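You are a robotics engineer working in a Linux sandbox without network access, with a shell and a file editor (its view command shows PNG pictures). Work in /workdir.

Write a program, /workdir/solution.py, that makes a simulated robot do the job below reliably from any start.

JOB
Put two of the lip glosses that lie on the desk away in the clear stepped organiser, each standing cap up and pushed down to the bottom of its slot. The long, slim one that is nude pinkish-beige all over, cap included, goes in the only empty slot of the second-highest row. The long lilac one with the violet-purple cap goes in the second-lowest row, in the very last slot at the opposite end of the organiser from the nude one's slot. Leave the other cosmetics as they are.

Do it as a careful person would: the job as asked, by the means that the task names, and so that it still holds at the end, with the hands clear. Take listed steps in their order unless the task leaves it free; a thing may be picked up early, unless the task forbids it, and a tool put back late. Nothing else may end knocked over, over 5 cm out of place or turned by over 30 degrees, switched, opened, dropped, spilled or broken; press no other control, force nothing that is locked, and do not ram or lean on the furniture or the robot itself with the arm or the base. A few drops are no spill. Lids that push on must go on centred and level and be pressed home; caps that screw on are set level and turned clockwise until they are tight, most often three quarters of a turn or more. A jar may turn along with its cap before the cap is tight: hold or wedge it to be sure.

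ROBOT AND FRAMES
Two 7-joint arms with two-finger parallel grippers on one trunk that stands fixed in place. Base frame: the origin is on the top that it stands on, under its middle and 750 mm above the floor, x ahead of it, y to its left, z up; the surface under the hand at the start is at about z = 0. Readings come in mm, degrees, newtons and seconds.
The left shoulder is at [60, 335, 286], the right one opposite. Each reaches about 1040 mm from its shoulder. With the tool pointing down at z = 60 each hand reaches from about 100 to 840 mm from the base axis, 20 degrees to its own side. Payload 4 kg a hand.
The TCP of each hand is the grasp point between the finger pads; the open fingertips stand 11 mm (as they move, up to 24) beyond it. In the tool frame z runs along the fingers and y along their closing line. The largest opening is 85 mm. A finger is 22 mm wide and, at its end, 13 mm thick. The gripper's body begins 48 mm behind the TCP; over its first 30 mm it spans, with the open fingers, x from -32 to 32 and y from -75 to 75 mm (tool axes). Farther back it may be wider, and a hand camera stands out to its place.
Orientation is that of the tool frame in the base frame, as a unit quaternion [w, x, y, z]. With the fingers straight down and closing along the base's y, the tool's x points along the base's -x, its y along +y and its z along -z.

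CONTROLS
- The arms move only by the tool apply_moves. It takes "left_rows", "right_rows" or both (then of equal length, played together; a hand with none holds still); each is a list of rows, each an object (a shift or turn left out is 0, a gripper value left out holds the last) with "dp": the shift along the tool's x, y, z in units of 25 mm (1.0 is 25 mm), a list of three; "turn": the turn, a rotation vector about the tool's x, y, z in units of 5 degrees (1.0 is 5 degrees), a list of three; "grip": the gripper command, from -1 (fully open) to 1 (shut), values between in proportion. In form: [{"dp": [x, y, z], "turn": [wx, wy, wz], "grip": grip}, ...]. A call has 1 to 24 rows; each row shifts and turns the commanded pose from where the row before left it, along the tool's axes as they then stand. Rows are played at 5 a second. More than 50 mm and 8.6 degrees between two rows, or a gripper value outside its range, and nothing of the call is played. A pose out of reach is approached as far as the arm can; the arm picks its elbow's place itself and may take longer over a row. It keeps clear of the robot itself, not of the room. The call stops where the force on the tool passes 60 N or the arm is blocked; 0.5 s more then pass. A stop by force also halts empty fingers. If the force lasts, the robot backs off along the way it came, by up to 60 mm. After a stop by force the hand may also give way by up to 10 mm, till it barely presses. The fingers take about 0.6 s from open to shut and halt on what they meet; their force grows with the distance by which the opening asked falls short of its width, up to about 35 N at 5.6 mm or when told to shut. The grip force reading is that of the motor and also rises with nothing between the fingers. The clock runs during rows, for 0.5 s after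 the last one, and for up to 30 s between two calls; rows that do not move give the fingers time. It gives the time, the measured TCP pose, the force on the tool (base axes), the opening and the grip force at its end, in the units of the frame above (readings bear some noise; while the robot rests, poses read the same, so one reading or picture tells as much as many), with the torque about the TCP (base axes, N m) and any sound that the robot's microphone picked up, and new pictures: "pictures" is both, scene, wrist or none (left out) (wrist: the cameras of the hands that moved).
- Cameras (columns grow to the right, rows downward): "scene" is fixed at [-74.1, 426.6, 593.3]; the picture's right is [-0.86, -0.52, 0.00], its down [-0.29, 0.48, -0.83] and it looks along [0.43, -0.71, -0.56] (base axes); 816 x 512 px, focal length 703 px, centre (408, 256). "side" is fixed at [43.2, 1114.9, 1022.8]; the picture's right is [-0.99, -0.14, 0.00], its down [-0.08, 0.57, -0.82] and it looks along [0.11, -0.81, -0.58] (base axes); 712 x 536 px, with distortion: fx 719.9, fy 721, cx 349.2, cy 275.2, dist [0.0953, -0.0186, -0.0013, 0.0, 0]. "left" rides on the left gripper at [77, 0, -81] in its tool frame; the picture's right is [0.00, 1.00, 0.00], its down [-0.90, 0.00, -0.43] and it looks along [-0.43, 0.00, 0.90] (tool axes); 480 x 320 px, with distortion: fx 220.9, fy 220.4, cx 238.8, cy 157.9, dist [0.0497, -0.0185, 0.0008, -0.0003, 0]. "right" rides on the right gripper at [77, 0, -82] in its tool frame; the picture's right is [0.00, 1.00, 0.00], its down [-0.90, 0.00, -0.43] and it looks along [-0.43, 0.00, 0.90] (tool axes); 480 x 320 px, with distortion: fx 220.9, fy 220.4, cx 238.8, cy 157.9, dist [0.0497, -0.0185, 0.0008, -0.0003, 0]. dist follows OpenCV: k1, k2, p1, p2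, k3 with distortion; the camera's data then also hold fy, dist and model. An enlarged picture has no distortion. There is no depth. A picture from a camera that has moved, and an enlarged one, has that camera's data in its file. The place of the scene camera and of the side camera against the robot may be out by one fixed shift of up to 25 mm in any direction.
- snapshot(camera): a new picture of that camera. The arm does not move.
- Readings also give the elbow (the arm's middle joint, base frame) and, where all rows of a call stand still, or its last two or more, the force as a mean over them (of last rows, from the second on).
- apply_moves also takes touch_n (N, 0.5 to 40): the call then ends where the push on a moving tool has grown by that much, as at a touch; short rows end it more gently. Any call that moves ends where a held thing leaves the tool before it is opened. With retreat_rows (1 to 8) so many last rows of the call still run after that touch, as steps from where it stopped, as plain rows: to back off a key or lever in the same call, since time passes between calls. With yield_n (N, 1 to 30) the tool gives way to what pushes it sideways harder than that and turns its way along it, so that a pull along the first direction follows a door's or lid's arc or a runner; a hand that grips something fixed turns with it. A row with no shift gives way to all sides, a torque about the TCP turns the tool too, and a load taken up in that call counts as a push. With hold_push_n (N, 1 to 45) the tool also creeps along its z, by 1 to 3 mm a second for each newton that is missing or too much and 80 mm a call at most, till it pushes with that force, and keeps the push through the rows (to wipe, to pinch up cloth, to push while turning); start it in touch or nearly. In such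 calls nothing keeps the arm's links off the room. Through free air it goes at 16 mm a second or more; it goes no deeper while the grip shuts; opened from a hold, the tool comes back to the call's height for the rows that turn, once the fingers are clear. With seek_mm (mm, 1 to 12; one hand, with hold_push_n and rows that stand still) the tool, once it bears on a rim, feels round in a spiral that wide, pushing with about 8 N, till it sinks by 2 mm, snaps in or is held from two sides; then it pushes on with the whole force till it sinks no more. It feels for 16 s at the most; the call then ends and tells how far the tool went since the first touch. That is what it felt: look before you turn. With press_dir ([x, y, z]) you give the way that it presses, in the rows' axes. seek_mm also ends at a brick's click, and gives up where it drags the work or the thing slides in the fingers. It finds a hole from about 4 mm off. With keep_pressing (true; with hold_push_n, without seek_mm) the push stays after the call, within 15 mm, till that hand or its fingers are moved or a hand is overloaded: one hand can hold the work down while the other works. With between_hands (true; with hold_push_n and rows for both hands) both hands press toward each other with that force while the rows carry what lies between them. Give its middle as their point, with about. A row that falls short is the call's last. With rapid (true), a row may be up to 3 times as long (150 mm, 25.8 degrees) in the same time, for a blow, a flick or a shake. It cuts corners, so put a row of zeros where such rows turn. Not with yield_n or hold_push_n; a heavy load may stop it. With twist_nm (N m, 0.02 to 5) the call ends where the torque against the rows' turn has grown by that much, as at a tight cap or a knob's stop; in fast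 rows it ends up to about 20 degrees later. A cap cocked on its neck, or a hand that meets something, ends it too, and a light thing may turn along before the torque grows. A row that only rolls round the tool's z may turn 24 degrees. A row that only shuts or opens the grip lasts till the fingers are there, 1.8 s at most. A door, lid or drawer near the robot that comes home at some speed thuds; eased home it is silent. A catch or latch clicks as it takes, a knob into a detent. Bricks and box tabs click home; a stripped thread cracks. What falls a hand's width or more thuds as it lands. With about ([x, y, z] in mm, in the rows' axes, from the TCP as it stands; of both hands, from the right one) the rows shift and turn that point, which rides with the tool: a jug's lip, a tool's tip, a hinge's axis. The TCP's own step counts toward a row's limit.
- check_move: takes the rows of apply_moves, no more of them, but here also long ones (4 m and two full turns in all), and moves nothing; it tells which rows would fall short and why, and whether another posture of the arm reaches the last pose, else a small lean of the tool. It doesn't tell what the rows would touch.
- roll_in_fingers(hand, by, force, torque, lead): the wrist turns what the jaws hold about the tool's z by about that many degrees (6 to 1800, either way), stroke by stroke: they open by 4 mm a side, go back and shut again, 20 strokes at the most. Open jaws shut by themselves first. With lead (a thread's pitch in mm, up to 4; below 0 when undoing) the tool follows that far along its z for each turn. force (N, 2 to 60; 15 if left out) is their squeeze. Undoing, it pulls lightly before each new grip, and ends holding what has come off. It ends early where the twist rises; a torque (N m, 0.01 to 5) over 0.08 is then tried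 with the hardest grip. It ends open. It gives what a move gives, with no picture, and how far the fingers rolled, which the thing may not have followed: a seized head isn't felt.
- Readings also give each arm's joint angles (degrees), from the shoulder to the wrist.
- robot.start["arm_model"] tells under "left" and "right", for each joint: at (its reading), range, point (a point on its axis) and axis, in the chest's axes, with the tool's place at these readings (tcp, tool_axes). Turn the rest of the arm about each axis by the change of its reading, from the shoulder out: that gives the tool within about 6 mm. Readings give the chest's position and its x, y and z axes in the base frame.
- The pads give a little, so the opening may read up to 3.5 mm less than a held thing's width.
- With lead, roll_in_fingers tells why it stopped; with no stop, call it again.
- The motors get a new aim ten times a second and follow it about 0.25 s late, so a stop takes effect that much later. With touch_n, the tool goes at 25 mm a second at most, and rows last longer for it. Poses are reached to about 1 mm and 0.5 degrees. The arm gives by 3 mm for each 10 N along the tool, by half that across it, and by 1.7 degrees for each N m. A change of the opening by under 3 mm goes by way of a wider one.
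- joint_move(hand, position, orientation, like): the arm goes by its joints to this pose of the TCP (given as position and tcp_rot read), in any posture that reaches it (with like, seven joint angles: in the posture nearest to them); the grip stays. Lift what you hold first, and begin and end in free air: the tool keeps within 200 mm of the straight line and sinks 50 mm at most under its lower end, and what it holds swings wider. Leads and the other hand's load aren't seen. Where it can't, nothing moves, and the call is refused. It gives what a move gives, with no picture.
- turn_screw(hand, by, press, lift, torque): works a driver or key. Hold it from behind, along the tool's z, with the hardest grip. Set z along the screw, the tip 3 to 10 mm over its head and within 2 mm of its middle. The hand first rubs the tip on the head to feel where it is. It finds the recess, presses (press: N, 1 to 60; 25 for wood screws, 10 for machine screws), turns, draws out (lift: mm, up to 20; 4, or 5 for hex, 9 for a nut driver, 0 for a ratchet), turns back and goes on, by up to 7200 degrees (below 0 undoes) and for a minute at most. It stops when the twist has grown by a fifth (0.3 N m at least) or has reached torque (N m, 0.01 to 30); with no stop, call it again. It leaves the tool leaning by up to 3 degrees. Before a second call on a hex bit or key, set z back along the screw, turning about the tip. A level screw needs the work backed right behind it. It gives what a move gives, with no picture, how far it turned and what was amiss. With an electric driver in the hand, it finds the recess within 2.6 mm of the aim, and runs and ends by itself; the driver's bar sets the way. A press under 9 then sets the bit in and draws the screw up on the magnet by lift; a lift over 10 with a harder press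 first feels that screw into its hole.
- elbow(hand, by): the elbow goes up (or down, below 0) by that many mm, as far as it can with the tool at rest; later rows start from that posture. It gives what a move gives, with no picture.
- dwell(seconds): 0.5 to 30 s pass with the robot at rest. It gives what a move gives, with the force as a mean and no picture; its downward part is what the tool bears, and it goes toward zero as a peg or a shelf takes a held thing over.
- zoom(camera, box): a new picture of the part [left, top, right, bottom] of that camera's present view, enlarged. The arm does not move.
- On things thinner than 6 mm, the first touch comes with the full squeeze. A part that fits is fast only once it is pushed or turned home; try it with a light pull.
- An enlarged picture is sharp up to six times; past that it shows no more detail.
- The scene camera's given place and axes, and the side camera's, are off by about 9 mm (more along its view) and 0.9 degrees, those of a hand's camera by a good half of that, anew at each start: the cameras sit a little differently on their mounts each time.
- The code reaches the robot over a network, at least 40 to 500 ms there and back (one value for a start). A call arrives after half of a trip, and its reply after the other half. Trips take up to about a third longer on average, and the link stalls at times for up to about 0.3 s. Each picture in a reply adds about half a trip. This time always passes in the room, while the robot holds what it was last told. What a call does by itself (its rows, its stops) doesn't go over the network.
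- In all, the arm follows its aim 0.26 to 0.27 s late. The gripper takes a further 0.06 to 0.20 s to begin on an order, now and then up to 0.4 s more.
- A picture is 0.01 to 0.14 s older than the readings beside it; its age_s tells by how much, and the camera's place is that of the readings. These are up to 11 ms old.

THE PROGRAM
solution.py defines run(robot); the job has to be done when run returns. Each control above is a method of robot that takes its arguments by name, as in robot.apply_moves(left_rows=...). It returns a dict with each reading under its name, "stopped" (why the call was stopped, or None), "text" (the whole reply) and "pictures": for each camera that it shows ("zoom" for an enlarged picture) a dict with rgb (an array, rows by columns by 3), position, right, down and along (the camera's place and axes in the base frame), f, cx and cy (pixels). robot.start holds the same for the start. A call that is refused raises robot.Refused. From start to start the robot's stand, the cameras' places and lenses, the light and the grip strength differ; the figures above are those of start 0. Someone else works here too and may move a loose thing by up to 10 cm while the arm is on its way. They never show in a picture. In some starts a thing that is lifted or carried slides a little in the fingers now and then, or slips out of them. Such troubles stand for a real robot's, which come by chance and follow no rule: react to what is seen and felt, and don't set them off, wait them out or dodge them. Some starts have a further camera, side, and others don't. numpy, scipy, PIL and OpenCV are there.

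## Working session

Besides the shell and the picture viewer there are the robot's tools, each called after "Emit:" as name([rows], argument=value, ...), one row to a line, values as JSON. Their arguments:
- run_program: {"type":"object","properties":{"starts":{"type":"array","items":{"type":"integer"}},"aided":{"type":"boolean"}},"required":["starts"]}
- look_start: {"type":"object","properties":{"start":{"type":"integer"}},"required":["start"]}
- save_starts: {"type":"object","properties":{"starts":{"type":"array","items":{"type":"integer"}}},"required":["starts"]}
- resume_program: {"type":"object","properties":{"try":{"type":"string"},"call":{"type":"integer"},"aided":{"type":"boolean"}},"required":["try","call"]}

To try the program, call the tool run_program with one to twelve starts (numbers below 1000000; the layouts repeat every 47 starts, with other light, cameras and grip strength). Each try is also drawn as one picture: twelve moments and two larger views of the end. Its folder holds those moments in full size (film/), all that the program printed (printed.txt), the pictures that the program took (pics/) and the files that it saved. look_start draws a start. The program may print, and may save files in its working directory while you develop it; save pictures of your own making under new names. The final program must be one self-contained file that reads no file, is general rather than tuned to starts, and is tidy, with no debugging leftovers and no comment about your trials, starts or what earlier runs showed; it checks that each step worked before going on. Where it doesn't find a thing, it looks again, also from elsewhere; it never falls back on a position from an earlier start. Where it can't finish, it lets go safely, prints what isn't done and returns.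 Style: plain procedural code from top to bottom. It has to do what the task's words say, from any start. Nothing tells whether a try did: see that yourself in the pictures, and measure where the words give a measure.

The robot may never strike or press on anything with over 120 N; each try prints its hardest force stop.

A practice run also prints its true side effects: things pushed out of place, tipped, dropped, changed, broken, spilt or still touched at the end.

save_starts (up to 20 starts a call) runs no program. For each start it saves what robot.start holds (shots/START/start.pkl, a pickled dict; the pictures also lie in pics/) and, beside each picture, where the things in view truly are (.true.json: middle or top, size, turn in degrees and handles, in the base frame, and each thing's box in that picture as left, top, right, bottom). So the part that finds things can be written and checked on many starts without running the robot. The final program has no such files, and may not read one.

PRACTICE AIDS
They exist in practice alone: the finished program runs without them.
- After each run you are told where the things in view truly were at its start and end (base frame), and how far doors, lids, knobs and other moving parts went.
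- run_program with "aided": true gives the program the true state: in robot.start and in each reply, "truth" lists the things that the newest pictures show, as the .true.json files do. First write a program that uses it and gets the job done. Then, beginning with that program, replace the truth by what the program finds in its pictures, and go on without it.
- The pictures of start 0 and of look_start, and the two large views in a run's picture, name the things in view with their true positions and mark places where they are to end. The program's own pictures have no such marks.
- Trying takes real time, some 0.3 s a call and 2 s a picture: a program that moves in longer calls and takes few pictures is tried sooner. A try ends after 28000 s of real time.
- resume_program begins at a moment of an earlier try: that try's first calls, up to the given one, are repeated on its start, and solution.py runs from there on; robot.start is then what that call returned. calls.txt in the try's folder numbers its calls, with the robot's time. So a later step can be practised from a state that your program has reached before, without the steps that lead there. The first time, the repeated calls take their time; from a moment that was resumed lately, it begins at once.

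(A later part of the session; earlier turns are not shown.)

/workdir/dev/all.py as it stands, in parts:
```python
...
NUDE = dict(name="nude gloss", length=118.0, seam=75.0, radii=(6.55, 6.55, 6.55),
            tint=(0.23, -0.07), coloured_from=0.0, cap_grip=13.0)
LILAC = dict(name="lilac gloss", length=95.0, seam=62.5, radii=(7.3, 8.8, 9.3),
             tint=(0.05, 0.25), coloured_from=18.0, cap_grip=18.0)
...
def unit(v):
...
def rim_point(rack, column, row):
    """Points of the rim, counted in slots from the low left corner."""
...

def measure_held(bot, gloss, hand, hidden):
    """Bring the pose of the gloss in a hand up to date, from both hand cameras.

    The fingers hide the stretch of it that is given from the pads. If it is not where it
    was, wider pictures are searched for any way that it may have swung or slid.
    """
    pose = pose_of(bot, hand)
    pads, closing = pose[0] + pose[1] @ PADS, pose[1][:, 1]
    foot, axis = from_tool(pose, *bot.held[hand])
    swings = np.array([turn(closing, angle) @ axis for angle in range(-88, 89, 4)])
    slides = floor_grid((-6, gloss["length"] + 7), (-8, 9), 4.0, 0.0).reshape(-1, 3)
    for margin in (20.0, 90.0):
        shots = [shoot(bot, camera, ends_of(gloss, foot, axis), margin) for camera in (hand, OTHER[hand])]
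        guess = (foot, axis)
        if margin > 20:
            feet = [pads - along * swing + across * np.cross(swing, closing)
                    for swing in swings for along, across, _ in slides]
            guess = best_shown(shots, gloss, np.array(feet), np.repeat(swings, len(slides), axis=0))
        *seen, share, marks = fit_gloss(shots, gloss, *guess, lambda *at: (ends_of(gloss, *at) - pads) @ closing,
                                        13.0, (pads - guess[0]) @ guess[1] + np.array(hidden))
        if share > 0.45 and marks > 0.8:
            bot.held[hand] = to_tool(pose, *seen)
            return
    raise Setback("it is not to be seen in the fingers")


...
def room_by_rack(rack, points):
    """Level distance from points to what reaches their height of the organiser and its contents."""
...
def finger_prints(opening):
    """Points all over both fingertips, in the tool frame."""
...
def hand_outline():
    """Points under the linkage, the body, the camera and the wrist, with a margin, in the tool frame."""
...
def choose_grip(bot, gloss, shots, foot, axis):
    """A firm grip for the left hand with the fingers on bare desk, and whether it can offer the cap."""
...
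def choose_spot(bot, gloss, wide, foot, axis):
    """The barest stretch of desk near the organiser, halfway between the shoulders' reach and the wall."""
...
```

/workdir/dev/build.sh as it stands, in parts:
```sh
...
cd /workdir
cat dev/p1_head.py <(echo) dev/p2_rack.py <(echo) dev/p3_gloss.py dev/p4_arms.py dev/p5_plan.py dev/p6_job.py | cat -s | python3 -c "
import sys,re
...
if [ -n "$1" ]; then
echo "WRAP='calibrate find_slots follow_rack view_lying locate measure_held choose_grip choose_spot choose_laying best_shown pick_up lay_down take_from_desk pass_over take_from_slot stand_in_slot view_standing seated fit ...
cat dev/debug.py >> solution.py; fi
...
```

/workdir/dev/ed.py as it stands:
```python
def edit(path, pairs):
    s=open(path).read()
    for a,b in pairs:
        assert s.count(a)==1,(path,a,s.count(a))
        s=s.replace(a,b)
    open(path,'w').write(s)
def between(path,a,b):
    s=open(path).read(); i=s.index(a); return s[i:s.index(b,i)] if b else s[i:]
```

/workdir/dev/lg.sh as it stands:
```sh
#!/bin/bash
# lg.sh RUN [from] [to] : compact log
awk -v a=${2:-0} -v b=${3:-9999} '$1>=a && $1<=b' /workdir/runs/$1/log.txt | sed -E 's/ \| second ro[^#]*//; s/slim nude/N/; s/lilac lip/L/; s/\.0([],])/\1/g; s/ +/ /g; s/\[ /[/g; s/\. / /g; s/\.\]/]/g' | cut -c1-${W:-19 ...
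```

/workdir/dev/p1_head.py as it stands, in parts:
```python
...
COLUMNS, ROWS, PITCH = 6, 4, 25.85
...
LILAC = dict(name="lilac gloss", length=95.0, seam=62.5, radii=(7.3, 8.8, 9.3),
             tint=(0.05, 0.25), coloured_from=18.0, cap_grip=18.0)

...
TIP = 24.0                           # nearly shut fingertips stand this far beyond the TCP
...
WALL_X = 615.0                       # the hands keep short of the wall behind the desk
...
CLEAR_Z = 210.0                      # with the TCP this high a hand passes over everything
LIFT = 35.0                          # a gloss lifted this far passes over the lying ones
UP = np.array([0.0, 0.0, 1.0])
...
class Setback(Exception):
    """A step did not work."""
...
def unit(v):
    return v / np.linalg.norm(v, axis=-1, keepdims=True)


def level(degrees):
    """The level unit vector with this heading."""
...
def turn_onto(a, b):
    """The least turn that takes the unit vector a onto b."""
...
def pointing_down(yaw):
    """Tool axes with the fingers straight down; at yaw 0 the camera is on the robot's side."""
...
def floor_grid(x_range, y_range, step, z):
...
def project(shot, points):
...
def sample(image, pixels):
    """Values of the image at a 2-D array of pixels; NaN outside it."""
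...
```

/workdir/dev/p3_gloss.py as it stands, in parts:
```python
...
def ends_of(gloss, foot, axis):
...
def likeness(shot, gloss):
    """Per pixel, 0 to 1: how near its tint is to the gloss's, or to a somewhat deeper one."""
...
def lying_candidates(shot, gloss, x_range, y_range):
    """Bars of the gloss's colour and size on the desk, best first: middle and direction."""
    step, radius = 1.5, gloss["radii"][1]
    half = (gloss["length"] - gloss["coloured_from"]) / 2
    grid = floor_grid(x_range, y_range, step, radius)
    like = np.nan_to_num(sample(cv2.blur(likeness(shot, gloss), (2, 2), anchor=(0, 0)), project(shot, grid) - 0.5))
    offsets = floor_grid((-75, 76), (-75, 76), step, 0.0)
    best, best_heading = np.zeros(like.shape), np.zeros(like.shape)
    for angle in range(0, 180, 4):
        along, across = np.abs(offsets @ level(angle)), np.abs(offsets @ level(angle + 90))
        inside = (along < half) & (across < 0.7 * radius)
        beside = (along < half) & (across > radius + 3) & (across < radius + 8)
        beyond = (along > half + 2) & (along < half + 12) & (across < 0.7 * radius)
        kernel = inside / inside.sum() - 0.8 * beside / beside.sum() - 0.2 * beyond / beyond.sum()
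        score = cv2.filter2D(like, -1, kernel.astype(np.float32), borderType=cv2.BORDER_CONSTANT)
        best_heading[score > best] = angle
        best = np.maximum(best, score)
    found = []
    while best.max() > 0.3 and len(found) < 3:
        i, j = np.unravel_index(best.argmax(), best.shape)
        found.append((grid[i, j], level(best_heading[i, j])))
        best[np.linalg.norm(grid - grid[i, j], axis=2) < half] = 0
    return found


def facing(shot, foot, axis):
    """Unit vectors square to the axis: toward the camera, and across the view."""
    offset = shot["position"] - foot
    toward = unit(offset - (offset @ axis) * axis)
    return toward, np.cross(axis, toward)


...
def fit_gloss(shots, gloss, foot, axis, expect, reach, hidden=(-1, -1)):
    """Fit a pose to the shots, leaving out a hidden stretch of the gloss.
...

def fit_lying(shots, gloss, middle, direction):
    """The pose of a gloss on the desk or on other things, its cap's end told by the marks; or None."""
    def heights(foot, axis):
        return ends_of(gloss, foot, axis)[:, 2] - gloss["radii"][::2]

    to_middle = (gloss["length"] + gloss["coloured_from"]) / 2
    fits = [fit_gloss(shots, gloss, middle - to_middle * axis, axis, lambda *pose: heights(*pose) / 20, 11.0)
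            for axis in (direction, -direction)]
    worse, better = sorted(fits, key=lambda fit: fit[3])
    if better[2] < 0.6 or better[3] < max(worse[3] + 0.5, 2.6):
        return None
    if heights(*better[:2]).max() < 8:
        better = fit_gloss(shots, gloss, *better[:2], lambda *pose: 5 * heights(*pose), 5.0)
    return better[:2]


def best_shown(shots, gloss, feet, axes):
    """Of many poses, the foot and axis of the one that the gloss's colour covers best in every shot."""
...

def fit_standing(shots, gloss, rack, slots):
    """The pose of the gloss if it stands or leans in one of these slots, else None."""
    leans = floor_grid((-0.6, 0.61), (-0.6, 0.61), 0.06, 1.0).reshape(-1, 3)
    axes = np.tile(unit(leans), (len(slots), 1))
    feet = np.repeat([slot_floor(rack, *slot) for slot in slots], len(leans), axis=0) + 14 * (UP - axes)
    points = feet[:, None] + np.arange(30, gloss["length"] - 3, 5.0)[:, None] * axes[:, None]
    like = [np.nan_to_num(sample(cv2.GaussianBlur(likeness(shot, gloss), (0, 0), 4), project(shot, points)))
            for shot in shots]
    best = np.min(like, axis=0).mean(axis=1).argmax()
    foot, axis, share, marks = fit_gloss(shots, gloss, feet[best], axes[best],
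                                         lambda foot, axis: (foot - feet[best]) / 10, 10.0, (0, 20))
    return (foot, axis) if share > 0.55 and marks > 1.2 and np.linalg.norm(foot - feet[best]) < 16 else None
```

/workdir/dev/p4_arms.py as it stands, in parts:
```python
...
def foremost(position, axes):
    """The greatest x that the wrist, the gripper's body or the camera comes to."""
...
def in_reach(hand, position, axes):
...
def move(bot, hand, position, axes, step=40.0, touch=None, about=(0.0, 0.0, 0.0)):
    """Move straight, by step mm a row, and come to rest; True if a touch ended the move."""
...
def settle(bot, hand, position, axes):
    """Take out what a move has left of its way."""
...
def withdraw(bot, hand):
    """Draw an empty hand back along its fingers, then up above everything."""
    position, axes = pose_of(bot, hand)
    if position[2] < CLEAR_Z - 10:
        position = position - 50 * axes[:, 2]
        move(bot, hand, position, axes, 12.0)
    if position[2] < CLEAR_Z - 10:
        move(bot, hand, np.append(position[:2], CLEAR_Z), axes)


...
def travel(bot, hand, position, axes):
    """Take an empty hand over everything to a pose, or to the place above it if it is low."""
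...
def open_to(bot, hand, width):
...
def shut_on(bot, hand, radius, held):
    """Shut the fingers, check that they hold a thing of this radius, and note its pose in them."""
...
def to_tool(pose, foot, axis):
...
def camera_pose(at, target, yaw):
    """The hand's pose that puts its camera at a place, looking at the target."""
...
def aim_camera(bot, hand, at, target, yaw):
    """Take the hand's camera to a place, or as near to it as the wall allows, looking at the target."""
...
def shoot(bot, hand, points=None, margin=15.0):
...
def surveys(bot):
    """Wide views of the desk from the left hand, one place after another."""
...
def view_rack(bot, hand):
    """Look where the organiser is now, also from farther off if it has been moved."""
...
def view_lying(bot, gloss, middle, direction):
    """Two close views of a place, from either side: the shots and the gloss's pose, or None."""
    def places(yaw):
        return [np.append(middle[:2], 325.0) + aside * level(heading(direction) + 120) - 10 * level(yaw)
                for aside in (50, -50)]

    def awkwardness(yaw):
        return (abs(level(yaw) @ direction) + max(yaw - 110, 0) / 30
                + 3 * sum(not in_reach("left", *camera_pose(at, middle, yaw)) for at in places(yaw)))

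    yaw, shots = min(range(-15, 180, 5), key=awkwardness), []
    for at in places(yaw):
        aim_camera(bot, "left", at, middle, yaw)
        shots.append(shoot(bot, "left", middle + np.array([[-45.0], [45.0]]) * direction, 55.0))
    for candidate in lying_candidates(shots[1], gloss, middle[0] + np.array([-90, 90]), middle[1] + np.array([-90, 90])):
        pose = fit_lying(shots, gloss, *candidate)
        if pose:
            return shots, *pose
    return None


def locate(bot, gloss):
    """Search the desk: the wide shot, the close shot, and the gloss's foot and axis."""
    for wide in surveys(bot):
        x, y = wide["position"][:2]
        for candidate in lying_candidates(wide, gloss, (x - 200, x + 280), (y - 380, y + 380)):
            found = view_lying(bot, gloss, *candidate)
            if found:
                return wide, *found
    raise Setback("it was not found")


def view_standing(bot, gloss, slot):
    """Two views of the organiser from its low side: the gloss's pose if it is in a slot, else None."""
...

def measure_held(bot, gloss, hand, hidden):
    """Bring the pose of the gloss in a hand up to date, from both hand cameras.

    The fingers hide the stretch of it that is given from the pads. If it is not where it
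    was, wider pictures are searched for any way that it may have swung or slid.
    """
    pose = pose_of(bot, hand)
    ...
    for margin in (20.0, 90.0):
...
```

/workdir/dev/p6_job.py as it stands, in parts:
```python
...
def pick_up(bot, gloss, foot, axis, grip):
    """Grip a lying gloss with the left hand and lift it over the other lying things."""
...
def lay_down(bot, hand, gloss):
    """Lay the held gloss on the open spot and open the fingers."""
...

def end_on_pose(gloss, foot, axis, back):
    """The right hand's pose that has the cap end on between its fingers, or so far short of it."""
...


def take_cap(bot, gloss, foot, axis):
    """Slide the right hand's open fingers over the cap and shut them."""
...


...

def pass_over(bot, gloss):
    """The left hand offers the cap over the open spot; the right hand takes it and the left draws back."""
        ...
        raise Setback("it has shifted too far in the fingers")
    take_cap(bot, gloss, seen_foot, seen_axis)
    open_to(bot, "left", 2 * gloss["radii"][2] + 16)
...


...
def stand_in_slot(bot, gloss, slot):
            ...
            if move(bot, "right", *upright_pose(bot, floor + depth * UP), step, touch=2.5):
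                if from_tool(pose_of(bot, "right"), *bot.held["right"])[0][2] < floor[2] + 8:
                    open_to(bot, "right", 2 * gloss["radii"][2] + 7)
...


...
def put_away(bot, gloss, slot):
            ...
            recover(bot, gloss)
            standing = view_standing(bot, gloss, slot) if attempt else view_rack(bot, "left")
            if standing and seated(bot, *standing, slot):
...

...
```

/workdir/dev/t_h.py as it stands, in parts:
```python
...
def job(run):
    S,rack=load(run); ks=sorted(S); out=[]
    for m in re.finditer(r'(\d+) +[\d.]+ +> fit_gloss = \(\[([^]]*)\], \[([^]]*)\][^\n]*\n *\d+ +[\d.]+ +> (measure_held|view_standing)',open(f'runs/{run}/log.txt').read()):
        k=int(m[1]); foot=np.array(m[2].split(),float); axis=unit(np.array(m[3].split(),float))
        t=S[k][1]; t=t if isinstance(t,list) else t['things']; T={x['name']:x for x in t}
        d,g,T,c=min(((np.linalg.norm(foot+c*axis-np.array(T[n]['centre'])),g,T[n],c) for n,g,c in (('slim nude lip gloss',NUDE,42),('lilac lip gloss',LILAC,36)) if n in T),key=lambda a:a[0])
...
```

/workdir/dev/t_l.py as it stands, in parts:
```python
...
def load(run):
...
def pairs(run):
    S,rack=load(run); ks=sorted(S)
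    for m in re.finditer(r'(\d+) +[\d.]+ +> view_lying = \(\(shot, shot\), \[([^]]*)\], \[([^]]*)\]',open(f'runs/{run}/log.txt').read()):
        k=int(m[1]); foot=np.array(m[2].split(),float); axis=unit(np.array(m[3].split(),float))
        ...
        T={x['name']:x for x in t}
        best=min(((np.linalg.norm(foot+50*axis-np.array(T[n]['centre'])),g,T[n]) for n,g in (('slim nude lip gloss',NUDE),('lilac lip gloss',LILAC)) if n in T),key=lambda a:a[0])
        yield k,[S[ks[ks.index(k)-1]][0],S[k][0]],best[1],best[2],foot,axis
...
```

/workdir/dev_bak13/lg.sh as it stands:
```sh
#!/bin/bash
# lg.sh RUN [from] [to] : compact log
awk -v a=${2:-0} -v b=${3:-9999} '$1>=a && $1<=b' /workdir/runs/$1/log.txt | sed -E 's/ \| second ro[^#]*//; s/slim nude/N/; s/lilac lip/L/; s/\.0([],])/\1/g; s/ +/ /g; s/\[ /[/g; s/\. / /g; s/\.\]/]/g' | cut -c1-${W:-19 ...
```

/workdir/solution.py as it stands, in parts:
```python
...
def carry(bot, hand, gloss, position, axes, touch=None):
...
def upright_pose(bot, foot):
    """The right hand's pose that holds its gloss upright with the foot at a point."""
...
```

```bash
cd /workdir; cat > dev/t_rep.py <<'EOF'
import sys; sys.path.insert(0,'dev')
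from t_l import *
from multiprocessing import Pool
def job(run):
    out=[]
    for k,sh,g,T,foot,axis in pairs(run):
        if g is NUDE: continue
        mid=foot+axis*(g['length']+g['coloured_from'])/2
        c=lying_candidates(sh[1],g,mid[0]+np.array([-90,90]),mid[1]+np.array([-90,90]))[0]
        d=c[1]*np.sign(c[1]@axis); H=lambda f,a:ends_of(g,f,a)[:,2]-g['radii'][::2]
        r=[fit_gloss(sh,g,c[0]-(g['length']+g['coloured_from'])/2*e,e,lambda f,a:H(f,a)/20,11.0) for e in (d,-d)]
        p=fit_lying(sh,g,*c)
        out.append(f"lying {run:12s} {k:3d} right {r[0][2]:.2f} {r[0][3]:.1f} wrong {r[1][2]:.2f} {r[1][3]:.1f} "+('NONE' if p is None else f"along {(np.array(T['centre'])-p[0])@p[1]-36:.1f}"))
    S,rack=load(run); ks=sorted(S)
    for m in re.finditer(r'(\d+) +[\d.]+ +> fit_gloss = \(\[([^]]*)\], \[([^]]*)\][^\n]*\n *\d+ +[\d.]+ +> (measure_held|view_standing)',open(f'runs/{run}/log.txt').read()):
        k=int(m[1]); foot=np.array(m[2].split(),float); axis=unit(np.array(m[3].split(),float))
        t=S[k][1]; t=t if isinstance(t,list) else t['things']; T={x['name']:x for x in t}
        if 'lilac lip gloss' not in T or axis[2]<0.9: continue
        c=np.array(T['lilac lip gloss']['centre'])
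        if np.linalg.norm(foot+36*axis-c)>20: continue
        f2=foot+((c-foot)@axis-36)*axis; sh=[S[ks[ks.index(k)-1]][0],S[k][0]]; res=[]
        for off in (-7,0,7):
            if m[4]=='measure_held': f,a,s,mk=fit_gloss(sh,LILAC,f2+off*axis,axis,lambda f,a:(ends_of(LILAC,f,a)-f2)[:,1],13.0,np.array([69,114])-off)
            else: f,a,s,mk=fit_gloss(sh,LILAC,f2+off*axis,axis,lambda f,a:(f-f2)/10,10.0,(0,20))
            res.append(f"{(f-f2)@axis:5.1f} ({s:.2f},{mk:.1f})")
        out.append(f"{m[4][:5]} {run:12s} {k:3d} "+' '.join(res))
    return out
with Pool(8) as p: R=sum(p.map(job,sys.argv[1:]),[])
print('\n'.join(sorted(R)))
EOF
python3 dev/t_rep.py $(cat dev/good.txt) > /tmp/o.txt; grep lying /tmp/o.txt | awk '{print $6-$9, $0}' | sort -n | head -12; grep -c lying /tmp/o.txt; grep lying /tmp/o.txt | awk '{print $NF}' | sort -n | tr '\n' ' '; echo; grep -v lying /tmp/o.txt | cut -c1-80
```

```text
1.5 lying 010_start12  341 right 1.00 4.4 wrong 0.89 2.9 along 0.3
1.5 lying 012_start9   126 right 1.00 4.4 wrong 0.86 2.9 along 0.5
1.5 lying 013_start17  222 right 1.00 4.4 wrong 0.92 2.9 along 0.9
1.5 lying 013_start23  234 right 1.00 4.4 wrong 0.97 2.9 along -0.2
1.5 lying 013_start23  346 right 1.00 4.4 wrong 0.92 2.9 along -0.2
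1.6 lying 010_start10  285 right 1.00 4.5 wrong 0.94 2.9 along -0.1
1.6 lying 012_start13  131 right 1.00 4.5 wrong 0.97 2.9 along 0.3
1.6 lying 012_start15  125 right 1.00 4.4 wrong 0.89 2.8 along 0.1
1.6 lying 013_start46  104 right 1.00 4.5 wrong 1.00 2.9 along -0.8
1.9 lying 010_start11  103 right 1.00 4.9 wrong 1.00 3.0 along 1.3
1.9 lying 010_start12  227 right 1.00 4.8 wrong 0.94 2.9 along -0.6
1.9 lying 010_start12  320 right 1.00 4.8 wrong 1.00 2.9 along -0.1
102
-1.6 -1.2 -1.1 -1.1 -1.0 -1.0 -1.0 -0.9 -0.9 -0.9 -0.8 -0.8 -0.8 -0.7 -0.7 -0.7 -0.6 -0.6 -0.6 -0.6 -0.6 -0.5 -0.5 -0.5 -0.5 -0.4 -0.4 -0.4 -0.3 -0.3 -0.3 -0.3 -0.3 -0.2 -0.2 -0.2 -0.2 -0.2 -0.2 -0.2 -0.2 -0.1 -0.1 -0.1 -0.1 -0.1 -0.1 -0.1 -0.0 -0.0 -0.0 -0.0 0.0 0.0 0.0 0.1 0.1 0.1 0.1 0.1 0.1 0.1 0.1 0.1 0.2 0.2 0.2 0.2 0.2 0.3 0.3 0.3 0.3 0.4 0.4 0.4 0.4 0.4 0.4 0.5 0.5 0.5 0.5 0.5 0.6 0.6 0.6 0.6 0.6 0.7 0.7 0.7 0.8 0.9 0.9 1.0 1.0 1.0 1.2 1.3 1.3 1.4 
measu 010_start10  318   1.8 (0.89,2.0)   1.8 (0.96,2.0)   3.5 (1.00,1.0)
measu 010_start12  418   1.2 (0.86,2.2)   1.1 (0.92,2.2)   3.2 (1.00,0.7)
measu 010_start7   285   2.4 (0.89,2.6)   2.4 (0.96,2.6)   3.4 (1.00,1.1)
measu 012_start11  158   2.7 (0.89,2.5)   2.9 (0.96,2.1)   3.2 (1.00,1.1)
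measu 012_start13  164   2.5 (0.89,2.1)   2.5 (0.96,2.1)   3.5 (1.00,1.1)
measu 012_start14  157   3.1 (0.89,2.1)   2.8 (0.96,2.1)   5.1 (1.00,1.1)
measu 012_start15  155   1.1 (0.86,2.1)   1.2 (0.96,2.1)  -0.9 (1.00,1.2)
measu 012_start15  166   1.2 (0.89,2.3)   1.0 (0.96,2.3)   0.6 (1.00,1.3)
measu 012_start8   155   1.8 (0.89,2.2)   1.8 (0.96,2.2)   2.2 (1.00,1.2)
measu 012_start9   190   1.6 (0.89,2.7)   1.7 (0.96,2.7)   2.3 (1.00,1.1)
measu 013_start17  252   3.1 (0.82,2.0)   3.2 (0.96,2.0)   4.3 (1.00,1.0)
measu 013_start18  158   0.8 (0.89,2.1)   0.9 (0.96,2.1)   0.7 (1.00,1.1)
measu 013_start22  205   2.1 (0.89,2.1)   2.1 (0.96,2.1)   3.0 (1.00,1.1)
measu 013_start33  161   1.3 (0.89,2.1)   1.2 (0.96,2.1)   1.2 (1.00,1.1)
measu 013_start43  267   1.8 (0.89,2.7)   1.8 (0.96,2.7)   2.4 (1.00,1.1)
measu 013_start46  156   0.2 (0.89,2.2)   0.5 (0.96,2.2)  -0.3 (1.00,1.2)
measu 014_start16  161   1.8 (0.86,2.1)   1.8 (0.92,2.1)  -0.7 (1.00,1.2)
measu 014_start19  250   2.8 (0.93,2.8)   2.8 (0.96,2.8)   3.0 (1.00,1.2)
measu 014_start20  225   1.5 (0.89,2.2)   1.5 (0.96,2.2)   1.5 (1.00,1.2)
measu 014_start21  637   2.3 (0.89,2.6)   2.3 (0.96,2.6)   3.1 (1.00,1.1)
measu 014_start23  224   1.0 (0.86,2.7)   1.1 (0.96,2.7)  -0.3 (1.00,1.3)
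measu 014_start23  235   0.8 (0.89,2.4)   0.9 (0.96,2.4)   1.2 (1.00,1.4)
measu 014_start23  246   0.4 (0.89,2.4)   0.4 (0.96,2.4)   0.1 (1.00,1.4)
measu 014_start38  151   1.2 (0.89,2.5)   1.3 (0.96,2.5)   1.9 (1.00,1.0)
view_ 010_start10  334   0.7 (1.00,3.7)   0.7 (1.00,3.7)   0.7 (1.00,3.7)
view_ 010_start12  434  -0.4 (1.00,2.8)  -0.5 (1.00,2.8)  -0.4 (1.00,2.8)
view_ 010_start7   301   0.7 (1.00,3.6)   0.6 (1.00,3.7)   0.7 (1.00,3.7)
view_ 012_start11  174   0.6 (1.00,3.0)   0.6 (1.00,3.0)   0.6 (1.00,3.0)
view_ 012_start13  180  -0.4 (1.00,3.0)  -0.4 (1.00,3.0)  -0.4 (1.00,3.0)
view_ 012_start14  172  -0.1 (1.00,3.0)  -0.0 (1.00,3.0)  -0.1 (1.00,3.0)
view_ 012_start15  181  -0.8 (1.00,2.6)  -0.7 (1.00,2.6)  -0.7 (1.00,2.6)
view_ 012_start8   170   0.2 (1.00,2.8)   0.3 (1.00,2.8)   0.3 (1.00,2.8)
view_ 012_start9   205  -0.3 (1.00,2.9)  -0.3 (1.00,2.9)  -0.4 (1.00,2.9)
view_ 013_start17  268  -0.1 (1.00,3.6)  -0.1 (1.00,3.6)  -0.1 (1.00,3.6)
view_ 013_start18  173   0.2 (1.00,3.3)   0.2 (1.00,3.2)   0.3 (1.00,3.2)
view_ 013_start22  220  -0.1 (1.00,3.5)  -0.1 (1.00,3.5)  -0.1 (1.00,3.5)
view_ 013_start33  177  -0.5 (1.00,3.0)  -0.5 (1.00,3.0)  -0.5 (1.00,3.0)
view_ 013_start43  283   0.1 (1.00,3.8)   0.1 (1.00,3.8)   0.1 (1.00,3.8)
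view_ 013_start46  171  -0.2 (1.00,2.7)  -0.1 (1.00,3.1)  -0.1 (1.00,3.1)
view_ 014_start16  179   0.4 (1.00,3.0)   0.5 (1.00,3.0)   0.4 (1.00,3.0)
view_ 014_start19  266   0.4 (1.00,3.4)   0.4 (1.00,3.4)   0.3 (1.00,3.4)
view_ 014_start20  242  -0.4 (1.00,3.4)  -0.4 (1.00,3.4)  -0.3 (1.00,3.4)
view_ 014_start21  653  -0.1 (1.00,3.0)  -0.0 (1.00,3.0)  -0.0 (1.00,3.0)
view_ 014_start38  167  -0.7 (1.00,3.5)  -0.7 (1.00,3.5)  -0.6 (1.00,3.5)
```

```bash
cd /workdir; cp -r dev dev_bak14; python3 - <<'EOF'
exec(open('dev/ed.py').read())
edit('dev/p1_head.py',[("coloured_from=18.0","coloured_from=19.0")])
edit('dev/p3_gloss.py',[
("""def facing(shot, foot, axis):""",
'''def upright_candidates(shot, gloss, feet):
    """Of a grid of places on the desk, those under an upright bar of the gloss's colour, best first."""
    like, across = cv2.blur(likeness(shot, gloss), (3, 3)), unit(np.cross(UP, feet - shot["position"]))
    heights, beside = np.arange(gloss["coloured_from"] + 4, gloss["length"], 6.0), gloss["radii"][1] + 5

    def shown(heights, aside=0.0):
        return np.mean([np.nan_to_num(sample(like, project(shot, feet + height * UP + aside * across)))
                        for height in heights], axis=0)

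    score = (shown(heights) - 0.4 * (shown(heights, beside) + shown(heights, -beside))
             - 0.3 * shown((-20, -12, gloss["length"] + 12, gloss["length"] + 20)))
    found = []
    while score.max() > 0.35 and len(found) < 4:
        found.append(feet[np.unravel_index(score.argmax(), score.shape)])
        score[np.linalg.norm(feet - found[-1], axis=2) < 40] = 0
    return found


def facing(shot, foot, axis):'''),
('''def fit_lying(shots, gloss, middle, direction):
    """The pose of a gloss on the desk or on other things, its cap's end told by the marks; or None."""''',
'''def fit_loose(shots, gloss, middle, direction):
    """The pose of a gloss on the desk or on other things, its cap's end told by the marks; or None."""'''),
])
edit('dev/p4_arms.py',[
("""    if position[2] < CLEAR_Z - 10:
        position = position - 50 * axes[:, 2]
""","""    if position[2] < CLEAR_Z - 10 and foremost(position - 50 * axes[:, 2], axes) < WALL_X:
        position = position - 50 * axes[:, 2]
"""),
("pose = fit_lying(shots","pose = fit_loose(shots"),
(between('dev/p4_arms.py','def locate(','def measure_held'),
'''def slanting_places(middle, facing_to):
    """Two places for a camera that looks down slantwise at a point, each with its yaw."""
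    return [(middle - 190 * level(yaw) + 205 * UP, yaw) for yaw in (facing_to + 25, facing_to - 25)]


def view_upright(bot, gloss, place):
    """Two slanting views of a place: the shots and the pose of the gloss that stands there, or None."""
    middle, shots = place + 60 * UP, []
    facing_to = min(range(25, 200, 15), key=lambda angle: sum(
        not in_reach("left", *camera_pose(at, middle, yaw)) for at, yaw in slanting_places(middle, angle)))
    for at, yaw in slanting_places(middle, facing_to):
        aim_camera(bot, "left", at, middle, yaw)
        shots.append(shoot(bot, "left", ends_of(gloss, place, UP), 45.0))
    feet = place + floor_grid((-50, 51), (-50, 51), 2.0, 0.0).reshape(-1, 3)
    foot, _ = best_shown(shots, gloss, feet, np.tile(UP, (len(feet), 1)))
    pose = fit_loose(shots, gloss, foot + gloss["length"] / 2 * UP, UP)
    return (shots, *pose) if pose and ends_of(gloss, *pose)[:, 2].min() < 8 else None


def locate(bot, gloss):
    """Search the desk: the wide shot, the close shots, and the gloss's foot and axis."""
    for wide in surveys(bot):
        x, y = wide["position"][:2]
        for candidate in lying_candidates(wide, gloss, (x - 200, x + 280), (y - 380, y + 380)):
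            if found := view_lying(bot, gloss, *candidate):
                return wide, found
        for place in upright_candidates(wide, gloss, floor_grid((x - 100, 520), (y - 300, y + 300), 2.0, 0.0)):
            if room_by_rack(bot.rack, place + 10 * UP) > 0 and (found := view_upright(bot, gloss, place)):
                return wide, found
    raise Setback("it was not found")


def view_slots(bot, gloss, slot):
    """Two views of the organiser from its low side: the gloss's pose if it is in a slot, else None."""
    view_rack(bot, "right")
    open_to(bot, "right", 85)
    middle, shots = np.append(bot.rack[:2], 60.0), []
    corners = rim_point(bot.rack, [0, 0, COLUMNS, COLUMNS], [0, 3, 0, 3])
    for at, yaw in slanting_places(middle, bot.rack[2]):
        aim_camera(bot, "right", at, middle, yaw)
        shots.append(shoot(bot, "right", np.concatenate([corners, corners + 80 * UP])))
    return fit_in_slot(shots, gloss, bot.rack, list({slot, *product(range(COLUMNS), (0, 1))}))


'''),
("""        pose = fit_loose(shots, gloss, *candidate)
        if pose:
""","""        if pose := fit_loose(shots, gloss, *candidate):
"""),
])
edit('dev/p3_gloss.py',[("def fit_standing(","def fit_in_slot(")])
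edit('dev/p6_job.py',[
(between('dev/p6_job.py','def end_on_pose','def pass_over'),
'''def end_on_pose(gloss, foot, axis, back, yaw=0.0):
    """A hand's pose that has the gloss's upper end between its fingers, or so far short of it."""
    top, outward = (foot + gloss["length"] * axis, axis) if axis[2] > 0 else (foot, -axis)
    return top + (TIP - gloss["cap_grip"] + back) * outward, turn_onto(UP, outward) @ pointing_down(yaw)


def take_end(bot, hand, gloss, foot, axis, yaw=0.0):
    """Slide a hand's open fingers over the gloss's upper end and shut them."""
    for back, step in ((gloss["cap_grip"] + 12, 10.0), (0, 3.0)):
        pose = end_on_pose(gloss, foot, axis, back, yaw)
        if move(bot, hand, *pose, step, touch=2.5):
            raise Setback(f"the {hand} hand met something before its fingers were round it")
        settle(bot, hand, *pose)
    shut_on(bot, hand, gloss["radii"][2 if axis[2] > 0 else 0], to_tool(pose, foot, axis))


def take_upright(bot, gloss, foot, axis):
    """Lift a gloss that stands on the desk by its upper end, with the left hand."""
    opening = 2 * gloss["radii"][2] + 12
    outline = np.concatenate([hand_outline(), finger_prints(opening)])

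    def room(yaw):
        position, axes = end_on_pose(gloss, foot, axis, 0, yaw)
        return in_reach("left", position, axes), min(room_by_rack(bot.rack, position + outline @ axes.T).min(), 20)

    yaw = max(range(0, 360, 15), key=room)
    travel(bot, "left", *end_on_pose(gloss, foot, axis, 60, yaw))
    open_to(bot, "left", opening)
    take_end(bot, "left", gloss, foot, axis, yaw)
    move(bot, "left", *end_on_pose(gloss, foot, axis, LIFT, yaw), 10.0)


def take_from_desk(bot, gloss):
    """Pick the gloss up by its body with the left hand, first laying it on open desk if need be."""
    wide, found = locate(bot, gloss)
    bot.spot = choose_spot(bot, gloss, wide, *found[1:])
    for _ in range(3):
        close, foot, axis = found
        if abs(axis[2]) > 0.8:
            take_upright(bot, gloss, foot, axis)
        else:
            grip, offers_cap = choose_grip(bot, gloss, close, foot, axis)
            pick_up(bot, gloss, foot, axis, grip)
            if offers_cap:
                return
        lay_down(bot, "left", gloss)
        if not (found := view_lying(bot, gloss, bot.spot, level(0))):
            raise Setback("it does not lie where it was laid")
    raise Setback("its body cannot be gripped where it was laid")


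'''),
("    take_cap(bot, gloss, seen_foot, seen_axis)","    take_end(bot, \"right\", gloss, seen_foot, seen_axis)"),
("    take_cap(bot, gloss, foot, axis)","    take_end(bot, \"right\", gloss, foot, axis)"),
("[0][2] < floor[2] + 8:","[0][2] < floor[2] + 12:"),
("standing = view_standing(","standing = view_slots("),
])
EOF
sed -i 's/view_standing seated/view_slots view_upright take_upright seated/' dev/build.sh; sed -i 's/fit_lying/fit_loose/; s/view_standing/view_s[a-z]*/' dev/t_rep.py
dev/build.sh debug
cat > dev/t_u.py <<'EOF'
import sys; sys.path.insert(0,'dev')
from t_l import *
import time
for run in sys.argv[1:]:
    S,rack=load(run); n=0
    for k,(shot,t) in S.items():
        if shot['f']<260 and shot['position'][2]>380 and k>30 and n<7:
            n+=1; x,y=shot['position'][:2]; t=t if isinstance(t,list) else t['things']; T={a['name']:a for a in t}
            for g,nm in ((NUDE,'slim nude lip gloss'),(LILAC,'lilac lip gloss')):
                t0=time.time(); c=upright_candidates(shot,g,floor_grid((x-100,520),(y-300,y+300),2.0,0.0))
                print(run,k,g['name'][:4],T[nm]['centre'],T[nm]['tilt'],[(p[:2].round().tolist(),int(room_by_rack(rack,p+10*UP))) for p in c],round(time.time()-t0,2))
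EOF
python3 dev/t_u.py 014_start21 013_start21 014_start20 | cut -c1-200
```

```text
1240 dev/all.py
014_start21 83 nude [362.0, 71.0, 42.0] 0 [([366.0, 73.0], 59), ([440.0, -117.0], -1), ([300.0, -29.0], 35)] 0.14
014_start21 83 lila [266.0, -5.0, 8.0] 89 [([272.0, -3.0], 62), ([280.0, 47.0], 64)] 0.08
014_start21 97 nude [362.0, 71.0, 42.0] 0 [([362.0, 69.0], 55), ([334.0, -157.0], 12), ([444.0, -93.0], 2), ([308.0, -35.0], 27)] 0.12
014_start21 97 lila [266.0, -5.0, 8.0] 89 [([276.0, 13.0], 58), ([272.0, -27.0], 63)] 0.08
014_start21 107 nude [362.0, 71.0, 42.0] 0 [([363.0, 71.0], 57), ([305.0, 33.0], 35)] 0.11
014_start21 107 lila [266.0, -5.0, 8.0] 89 [([277.0, 57.0], 72), ([275.0, 17.0], 59), ([467.0, 513.0], 499), ([421.0, 413.0], 398)] 0.08
014_start21 117 nude [362.0, 71.0, 42.0] 0 [([360.0, 71.0], 57), ([292.0, -35.0], 43), ([292.0, -85.0], 43), ([238.0, 15.0], 96)] 0.15
014_start21 117 lila [266.0, -5.0, 8.0] 89 [([270.0, 41.0], 70), ([266.0, -13.0], 68)] 0.09
014_start21 139 nude [362.0, 71.0, 42.0] 0 [([367.0, 73.0], 59), ([443.0, -121.0], 1), ([305.0, 7.0], 29)] 0.12
014_start21 139 lila [266.0, -5.0, 8.0] 89 [([271.0, -3.0], 63), ([279.0, 47.0], 65)] 0.08
014_start21 153 nude [362.0, 71.0, 42.0] 0 [([361.0, 69.0], 55), ([335.0, -157.0], 13), ([307.0, -111.0], 28), ([445.0, -91.0], 4)] 0.12
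014_start21 153 lila [266.0, -5.0, 8.0] 89 [([275.0, 13.0], 59), ([271.0, -27.0], 63)] 0.08
014_start21 159 nude [362.0, 71.0, 42.0] 0 [([362.0, 69.0], 55), ([306.0, 29.0], 33)] 0.11
014_start21 159 lila [266.0, -5.0, 8.0] 89 [([278.0, 59.0], 73), ([276.0, 19.0], 59), ([466.0, 507.0], 493), ([420.0, 413.0], 399)] 0.08
013_start21 97 nude [403.0, -129.0, 58.0] 0 [([408.0, -147.0], 4), ([448.0, -91.0], 6), ([306.0, 9.0], 28), ([300.0, -31.0], 35)] 0.12
013_start21 97 lila [266.0, -5.0, 8.0] 89 [([272.0, -1.0], 62), ([278.0, 47.0], 65)] 0.08
013_start21 156 nude [403.0, -129.0, 58.0] 0 [([409.0, -148.0], 4), ([443.0, -120.0], 0), ([429.0, -184.0], 40), ([305.0, 6.0], 30)] 0.12
013_start21 156 lila [340.0, 225.0, 59.0] 180 [([337.0, 208.0], 195)] 0.08
013_start21 170 nude [403.0, -129.0, 58.0] 0 [([414.0, -128.0], -15), ([334.0, -158.0], 13), ([442.0, -94.0], 0), ([304.0, -128.0], 32)] 0.12
013_start21 170 lila [340.0, 225.0, 59.0] 180 [] 0.08
013_start21 176 nude [403.0, -129.0, 58.0] 0 [([305.0, 34.0], 36)] 0.11
013_start21 176 lila [340.0, 225.0, 59.0] 180 [([465.0, 508.0], 494), ([421.0, 414.0], 399), ([343.0, 222.0], 208)] 0.07
013_start21 190 nude [403.0, -129.0, 58.0] 0 [([293.0, -86.0], 42), ([239.0, 16.0], 95), ([291.0, -36.0], 44), ([293.0, 4.0], 41)] 0.14
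013_start21 190 lila [340.0, 225.0, 59.0] 180 [([335.0, 206.0], 193)] 0.09
013_start21 208 nude [403.0, -129.0, 58.0] 0 [([406.0, -144.0], 0), ([444.0, -122.0], 2), ([306.0, 4.0], 28), ([426.0, -180.0], 36)] 0.12
013_start21 208 lila [340.0, 225.0, 59.0] 180 [([338.0, 208.0], 195)] 0.08
013_start21 222 nude [403.0, -129.0, 58.0] 0 [([414.0, -128.0], -15), ([334.0, -158.0], 13), ([304.0, -128.0], 32), ([442.0, -94.0], 0)] 0.12
013_start21 222 lila [340.0, 225.0, 59.0] 180 [] 0.08
014_start20 55 nude [354.0, 266.0, 7.0] 90 [([308.0, 33.0], 26)] 0.13
014_start20 55 lila [266.0, 45.0, 8.0] 89 [([270.0, 49.0], 64), ([278.0, 99.0], 66)] 0.08
014_start20 112 nude [401.0, -80.0, 58.0] 0 [([406.0, -98.0], 4), ([426.0, -134.0], 40)] 0.12
014_start20 112 lila [266.0, 45.0, 8.0] 89 [([270.0, 48.0], 64), ([278.0, 98.0], 66)] 0.08
014_start20 141 nude [401.0, -80.0, 58.0] 0 [([406.0, -98.0], 5), ([426.0, -134.0], 41)] 0.12
014_start20 141 lila [269.0, 43.0, 8.0] 89 [([274.0, 44.0], 60), ([280.0, 98.0], 64)] 0.08
014_start20 191 nude [401.0, -80.0, 58.0] 0 [([405.0, -96.0], 2), ([425.0, -132.0], 38)] 0.12
014_start20 191 lila [429.0, 286.0, 8.0] 89 [([381.0, 246.0], 182), ([417.0, 268.0], 204)] 0.08<string>:59: RuntimeWarning: invalid value encountered in divide
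```

```bash
cd /workdir; python3 - <<'EOF'
exec(open('dev/ed.py').read())
edit('dev/p1_head.py',[("return v / np.linalg.norm(v, axis=-1, keepdims=True)","return v / (np.linalg.norm(v, axis=-1, keepdims=True) + 1e-12)")])
edit('dev/p3_gloss.py',[("while score.max() > 0.35 and len(found) < 4:","while score.max() > 0.35 and len(found) < 3:")])
EOF
dev/build.sh debug
cat >> solution.py <<'EOF'
_seated, _once = seated, set()
def seated(bot, foot, axis, slot):
    ok = _seated(bot, foot, axis, slot) and slot in _once
    _once.add(slot)
    return ok
EOF
sed -n 66,74p runs/014_start21/calls.txt | cut -c1-150
```

```text
1240 dev/all.py
66 133.3 s apply_moves
67 134.5 s apply_moves
68 136.4 s apply_moves
69 139.0 s apply_moves
70 140.2 s apply_moves
71 142.0 s apply_moves
72 146.8 s apply_moves
73 148.4 s apply_moves
74 148.4 s zoom
```

Emit:
resume_program(try="014_start21", call=71, aided=true)

```text
start 21: the program ran to its end; ended at 855 s after 381 calls; force stops 0; side effects: none; picture: runs/015_start21/film.png
truly, at the start (base frame, mm): slim nude lip gloss middle [364.0, 26.0, 7.0], turned -83.0 degrees; third row sixth slot top [402.0, -129.0, 16.0], turned -89.0 degrees; lilac lip gloss middle [266.0, -5.0, 8.0], turned -6.0 degrees; second row first slot top [375.0, 0.0, 8.0], turned -89.0 degrees; brick-red lip gloss wand middle [428.0, -130.0, 95.0], turned -90.0 degrees; grey-blue glasses sleeve middle [593.0, -345.0, 122.0], turned -90.0 degrees; pale pink basket left handle middle [569.0, -290.0, 79.0], turned to -0.0 degrees (shut 0.0, open 104.0); dove-topped lip gloss wand middle [428.0, -104.0, 93.0], turned -90.0 degrees; pink rosette lip gloss wand middle [427.0, -74.0, 102.0], turned -90.0 degrees; small wire sunglasses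 middle [528.0, -331.0, 65.0], turned -90.0 degrees; black sunglasses middle [548.0, -381.0, 94.0], turned -98.0 degrees; pink pearl lip gloss wand middle [402.0, -105.0, 77.0], turned -90.0 degrees; brick-red lip gloss middle [428.0, -130.0, 71.0], turned -90.0 degrees; beige square lip gloss wand middle [427.0, 0.0, 103.0], turned -90.0 degrees; dark teal lip gloss wand middle [427.0, -47.0, 103.0], turned -90.0 degrees; black-capped terracotta lip gloss wand middle [402.0, -81.0, 78.0], turned -90.0 degrees
truly, at the end (base frame, mm): slim nude lip gloss middle [402.0, -128.0, 58.0], turned 0.0 degrees; third row sixth slot top [402.0, -129.0, 16.0], turned -89.0 degrees; lilac lip gloss middle [374.0, -1.0, 44.0], turned 137.0 degrees; second row first slot top [375.0, 0.0, 8.0], turned -89.0 degrees; sweet tub lid middle [451.0, -530.0, 109.0], turned -128.0 degrees; green-capped pen cap middle [552.0, 342.0, 123.0], turned -59.0 degrees; mint pen cap middle [566.0, 371.0, 130.0], turned -59.0 degrees; grey-blue click pen button middle [598.0, 376.0, 168.0], slid to -0.0 (shut 0.0, open 5.0); grey-capped pen cap middle [557.0, 326.0, 119.0], turned -59.0 degrees; black sunglasses middle [548.0, -381.0, 94.0], turned -98.0 degrees; short black pen cap middle [581.0, 375.0, 123.0], turned -58.0 degrees; lilac highlighter pen cap middle [570.0, 315.0, 123.0], turned -58.0 degrees; white and lime pen button middle [614.0, 363.0, 166.0], slid to -0.0 (shut 0.0, open 5.0); grey-blue glasses sleeve middle [593.0, -345.0, 122.0], turned -90.0 degrees; gold pen cap middle [618.0, 346.0, 148.0], turned -59.0 degrees; small wire sunglasses middle [528.0, -331.0, 65.0], turned -90.0 degrees
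truly, parts that move: pale pink basket left handle turns from 0 (shut) to 104 (open) degrees: -0 at the start, -0 to -0 on the way, -0 at the end; powder compact lid turns from 0 (shut) to 100 (open) degrees: 0.1 at the start, 0.1 to 0.1 on the way, 0.1 at the end; pale pink basket right handle turns from 0 (shut) to 104 (open) degrees: -0 at the start, -0 to -0 on the way, -0 at the end; grey-blue basket left handle turns from 0 (shut) to 104 (open) degrees: -0 at the start, -0 to -0 on the way, -0 at the end; grey-blue click pen button slides from 0 (shut) to 5 (open) mm: -0 at the start, -0 to -0 on the way, -0 at the end; white and lime pen button slides from 0 (shut) to 5 (open) mm: -0 at the start, -0 to -0 on the way, -0 at the end
Setback with the nude gloss: it slipped out of the fingers
Setback with the nude gloss: it slipped out of the fingers
Setback with the nude gloss: it slipped out of the fingers
Setback with the nude gloss: it slipped out of the fingers
The nude gloss stands in its slot.
Setback with the lilac gloss: it slipped out of the fingers
The lilac gloss stands in its slot.
```

```bash
cd /workdir; python3 dev/events.py 015_start21; python3 dev/moved.py 015_start21; grep -n "view_upright\|take_upright\|take_from_slot\|lay_down\|seated" runs/015_start21/log.txt | cut -c1-150
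```

```text
== 015_start21
  42 l sl slid 7.0s after grip: dist 23->23 tilt 90.0->61.0 hand [377 229 110] w13.0
  43 l sl slid 8.9s after grip: dist 23->23 tilt 61.0->45.0 hand [380 238 121] w13.0
  54 r sl LOST 6.4s after grip at [381 171 161], hand now [361 78 197], thing [393 56 15] y-173.0 t78.0
   ! 54 it slipped out of the fingers
  82 l sl LOST 1.6s after grip at [385 129 50], hand now [384 129 85], thing [399 63 16] y-167.0 t77.0
   ! 82 it slipped out of the fingers
  110 l sl slid 6.0s after grip: dist 81->81 tilt 77.0->86.0 hand [442 234 74] w13.2
  128 l sl LOST 5.0s after grip at [371 235 26], hand now [376 250 97], thing [335 258 7] y54.0 t90.0
   ! 128 it slipped out of the fingers
  156 l sl LOST 3.4s after grip at [346 251 26], hand now [357 245 82], thing [337 256 7] y51.0 t90.0
   ! 156 it slipped out of the fingers
  268 l li LOST 4.2s after grip at [265 -24 26], hand now [310 119 62], thing [289 65 8] y-38.0 t89.0
   ! 268 it slipped out of the fingers
  326 r li slid 5.6s after grip: dist 66->69 tilt 44.0->0.0 hand [360 77 156] w18.1
015_start21 58 {}
124:112  359.5    > lay_down = None [0.2s]
252:218  563.8   > seated = True [0.0s]
259:224  576.6   > take_from_slot = None [0.0s]
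285:248  612.8   > seated = True [0.0s]
313:268  652.6    ! lay_down SETBACK it slipped out of the fingers
352:299  713.1    > lay_down = None [0.2s]
411:350  802.6   > seated = True [0.0s]
418:356  816.5   > take_from_slot = None [0.0s]
444:380  851.1   > seated = True [0.0s]
```

```bash
cd /workdir; W=200 dev/lg.sh 015_start21 0 44 | cut -c1-200 | awk 'NR<4 || NR>22'; head -80 runs/015_start21/calls.txt | tail -14
```

```text
 1 145.0  r 14 [389 -400.7 298.9] w 18.8 F [0.4 0.6 -0.6] q [-70 15 -70 101 14 74 176] # N [369, 172, 7] y165.0 t90 | L [266, -5, 8] y-6.0 t89## 
 2 146.4  l 1 [378.8 325.7 205.9] w 85.0 F [0.2 -0.3 0.5] q [-81 62 -88 113 20 61 78] # N [369, 172, 7] y165.0 t90 | L [266, -5, 8] y-6.0 t89## 
 3 151.1  l 21 [365.3 60.6 302.5] w 85.0 F [0.4 0.1 0.1] q [-4 48 -86 79 34 98 104] # N [369, 172, 7] y165.0 t90 | L [266, -5, 8] y-6.0 t89## 
 31 198.8 > fit_gloss = ([390.1 246.1 5.9], [-0.264 -0.964 0.01 ], 1.00, 4) [0.0s]
 31 198.8 > fit_gloss = ([358.9 132.1 6.5], [0.264 0.965 -0 ], 1.00, 6) [0.0s]
 31 198.8 > view_lying = ((shot, shot), [358.9 132.1 6.5], [0.264 0.965 -0 ]) [0.5s]
 31 198.8 > locate = (shot, ((shot, shot), [358.9 132.1 6.5], [0.264 0.965 -0 ])) [1.9s]
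 31 198.8 > choose_spot = [380 222 0] [0.0s]
 31 198.8 > choose_grip = ((55.00, 254.69, 0, 0), True) [1.1s]
 32 205.9  l 24 [372.7 185.9 210.3] w 85.0 F [-0.9 -0.4 -0.3] q [-4 15 -35 112 10 56 -110] # N [369, 172, 7] y165.0 t90 | L [266, -5, 8] y-6.0 t89## 
 33 206.7  l 1 [372.8 185.9 210 ] w 85.0 F [-0.1 -0.5 0.5] q [-4 15 -35 112 10 56 -110] # N [369, 172, 7] y165.0 t90 | L [266, -5, 8] y-6.0 t89## 
 34 208.1  l 1 [372.8 185.9 209.9] w 18.9 F [-0.6 0.4 0 ] q [-4 15 -35 112 10 56 -110] # N [369, 172, 7] y165.0 t90 | L [266, -5, 8] y-6.0 t89## 
 35 214.5  l 7 [373.4 185.4 70.6] w 18.9 F [0.5 0.2 -0.4] q [6 31 -24 123 24 31 -123] # N [369, 172, 7] y165.0 t90 | L [266, -5, 8] y-6.0 t89## 
 36 214.5 > fit_gloss = ([358.8 132.5 6.5], [0.265 0.964 -0 ], 1.00, 2.69) [0.0s]
 37 216.9  l 9 [374.2 185 50.2] w 18.9 F [0.1 -0.9 0.2] q [10 33 -21 124 26 27 -126] # N [369, 172, 7] y165.0 t90 | L [266, -5, 8] y-6.0 t89## 
 38 218.7  l 6 [372.7 185.5 37.8] w 18.9 F [0.1 0.1 -1.1] q [10 35 -20 125 27 24 -126] # N [369, 172, 7] y165.0 t90 | L [266, -5, 8] y-6.0 t89## 
 39 220.5  l 6 [373.2 185.7 25.1] w 18.9 F [-0.4 -0.3 0.4] q [12 36 -17 125 29 22 -127] # N [369, 172, 7] y165.0 t90 | L [266, -5, 8] y-6.0 t89## 
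 40 221.7  l 2 [373.2 185.7 25.1] w 13.0 F [0 0.7 0.7] q [12 36 -17 125 28 22 -128] # N [370, 172, 7] y165.0 t90 | L [266, -5, 8] y-6.0 t89## 
 41 223.3  l 5 [373.6 185.3 59.7] w 13.0 F [0.2 -0.4 -0.6] q [7 32 -24 124 26 28 -125] # N [370, 172, 42] y164.0 t91 | L [266, -5, 8] y-6.0 t89## 
 41 223.3 > pick_up = None [0.1s] (([-55.6 0 18.2], [1 -0 0.007]))
 41 223.3 > take_from_desk = None [3.1s]
 42 228.7  l 24 [377.4 228.6 109.6] w 13.0 F [-0.5 -0.1 -1 ] q [-62 70 -86 126 53 45 7] # N [370, 228, 88] y28.0 t61 | L [266, -5, 8] y-6.0 t89## 
 43 230.6  l 7 [380.2 237.5 121.1] w 13.0 F [-0.7 0.1 -0.8] q [-67 86 -95 124 56 55 41] # N [380, 235, 98] y1.0 t45 | L [266, -5, 8] y-6.0 t89## 
 44 233.9  r 13 [380.2 71.8 257.9] w 18.8 F [0.7 0.5 -0.1] q [-18 39 -72 111 8 22 134] # N [380, 235, 98] y1.0 t45 | L [266, -5, 8] y-6.0 t89## 
67 133.7 s apply_moves
68 135.6 s apply_moves
69 138.0 s apply_moves
70 139.2 s apply_moves
71 140.9 s apply_moves
72 145.0 s apply_moves
73 146.4 s apply_moves
74 151.1 s apply_moves
75 151.2 s zoom
76 153.6 s zoom
77 155.7 s apply_moves
78 155.8 s zoom
79 159.4 s apply_moves
80 159.5 s zoom
```

```bash
cd /workdir; dev/build.sh debug
cat >> solution.py <<'EOF'
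_stand, _once = stand_in_slot, set()
def stand_in_slot(bot, gloss, slot):
    if slot in _once: return _stand(bot, gloss, slot)
    _once.add(slot)
    far = bot.rack[1] > -30
    p = np.array([400.0, bot.rack[1] + 205, 0]) if gloss is NUDE else np.array([405.0, bot.rack[1] + 112, 0])
    if far: p = np.array([330.0, bot.rack[1] + 190, 0]) if gloss is NUDE else np.array([440.0, bot.rack[1] + 180, 0])
    carry(bot, "right", gloss, *upright_pose(bot, p + 50 * UP))
    move(bot, "right", *upright_pose(bot, p - 5 * UP), 3.0, touch=2)
    open_to(bot, "right", 35)
EOF
```

```text
1240 dev/all.py
```

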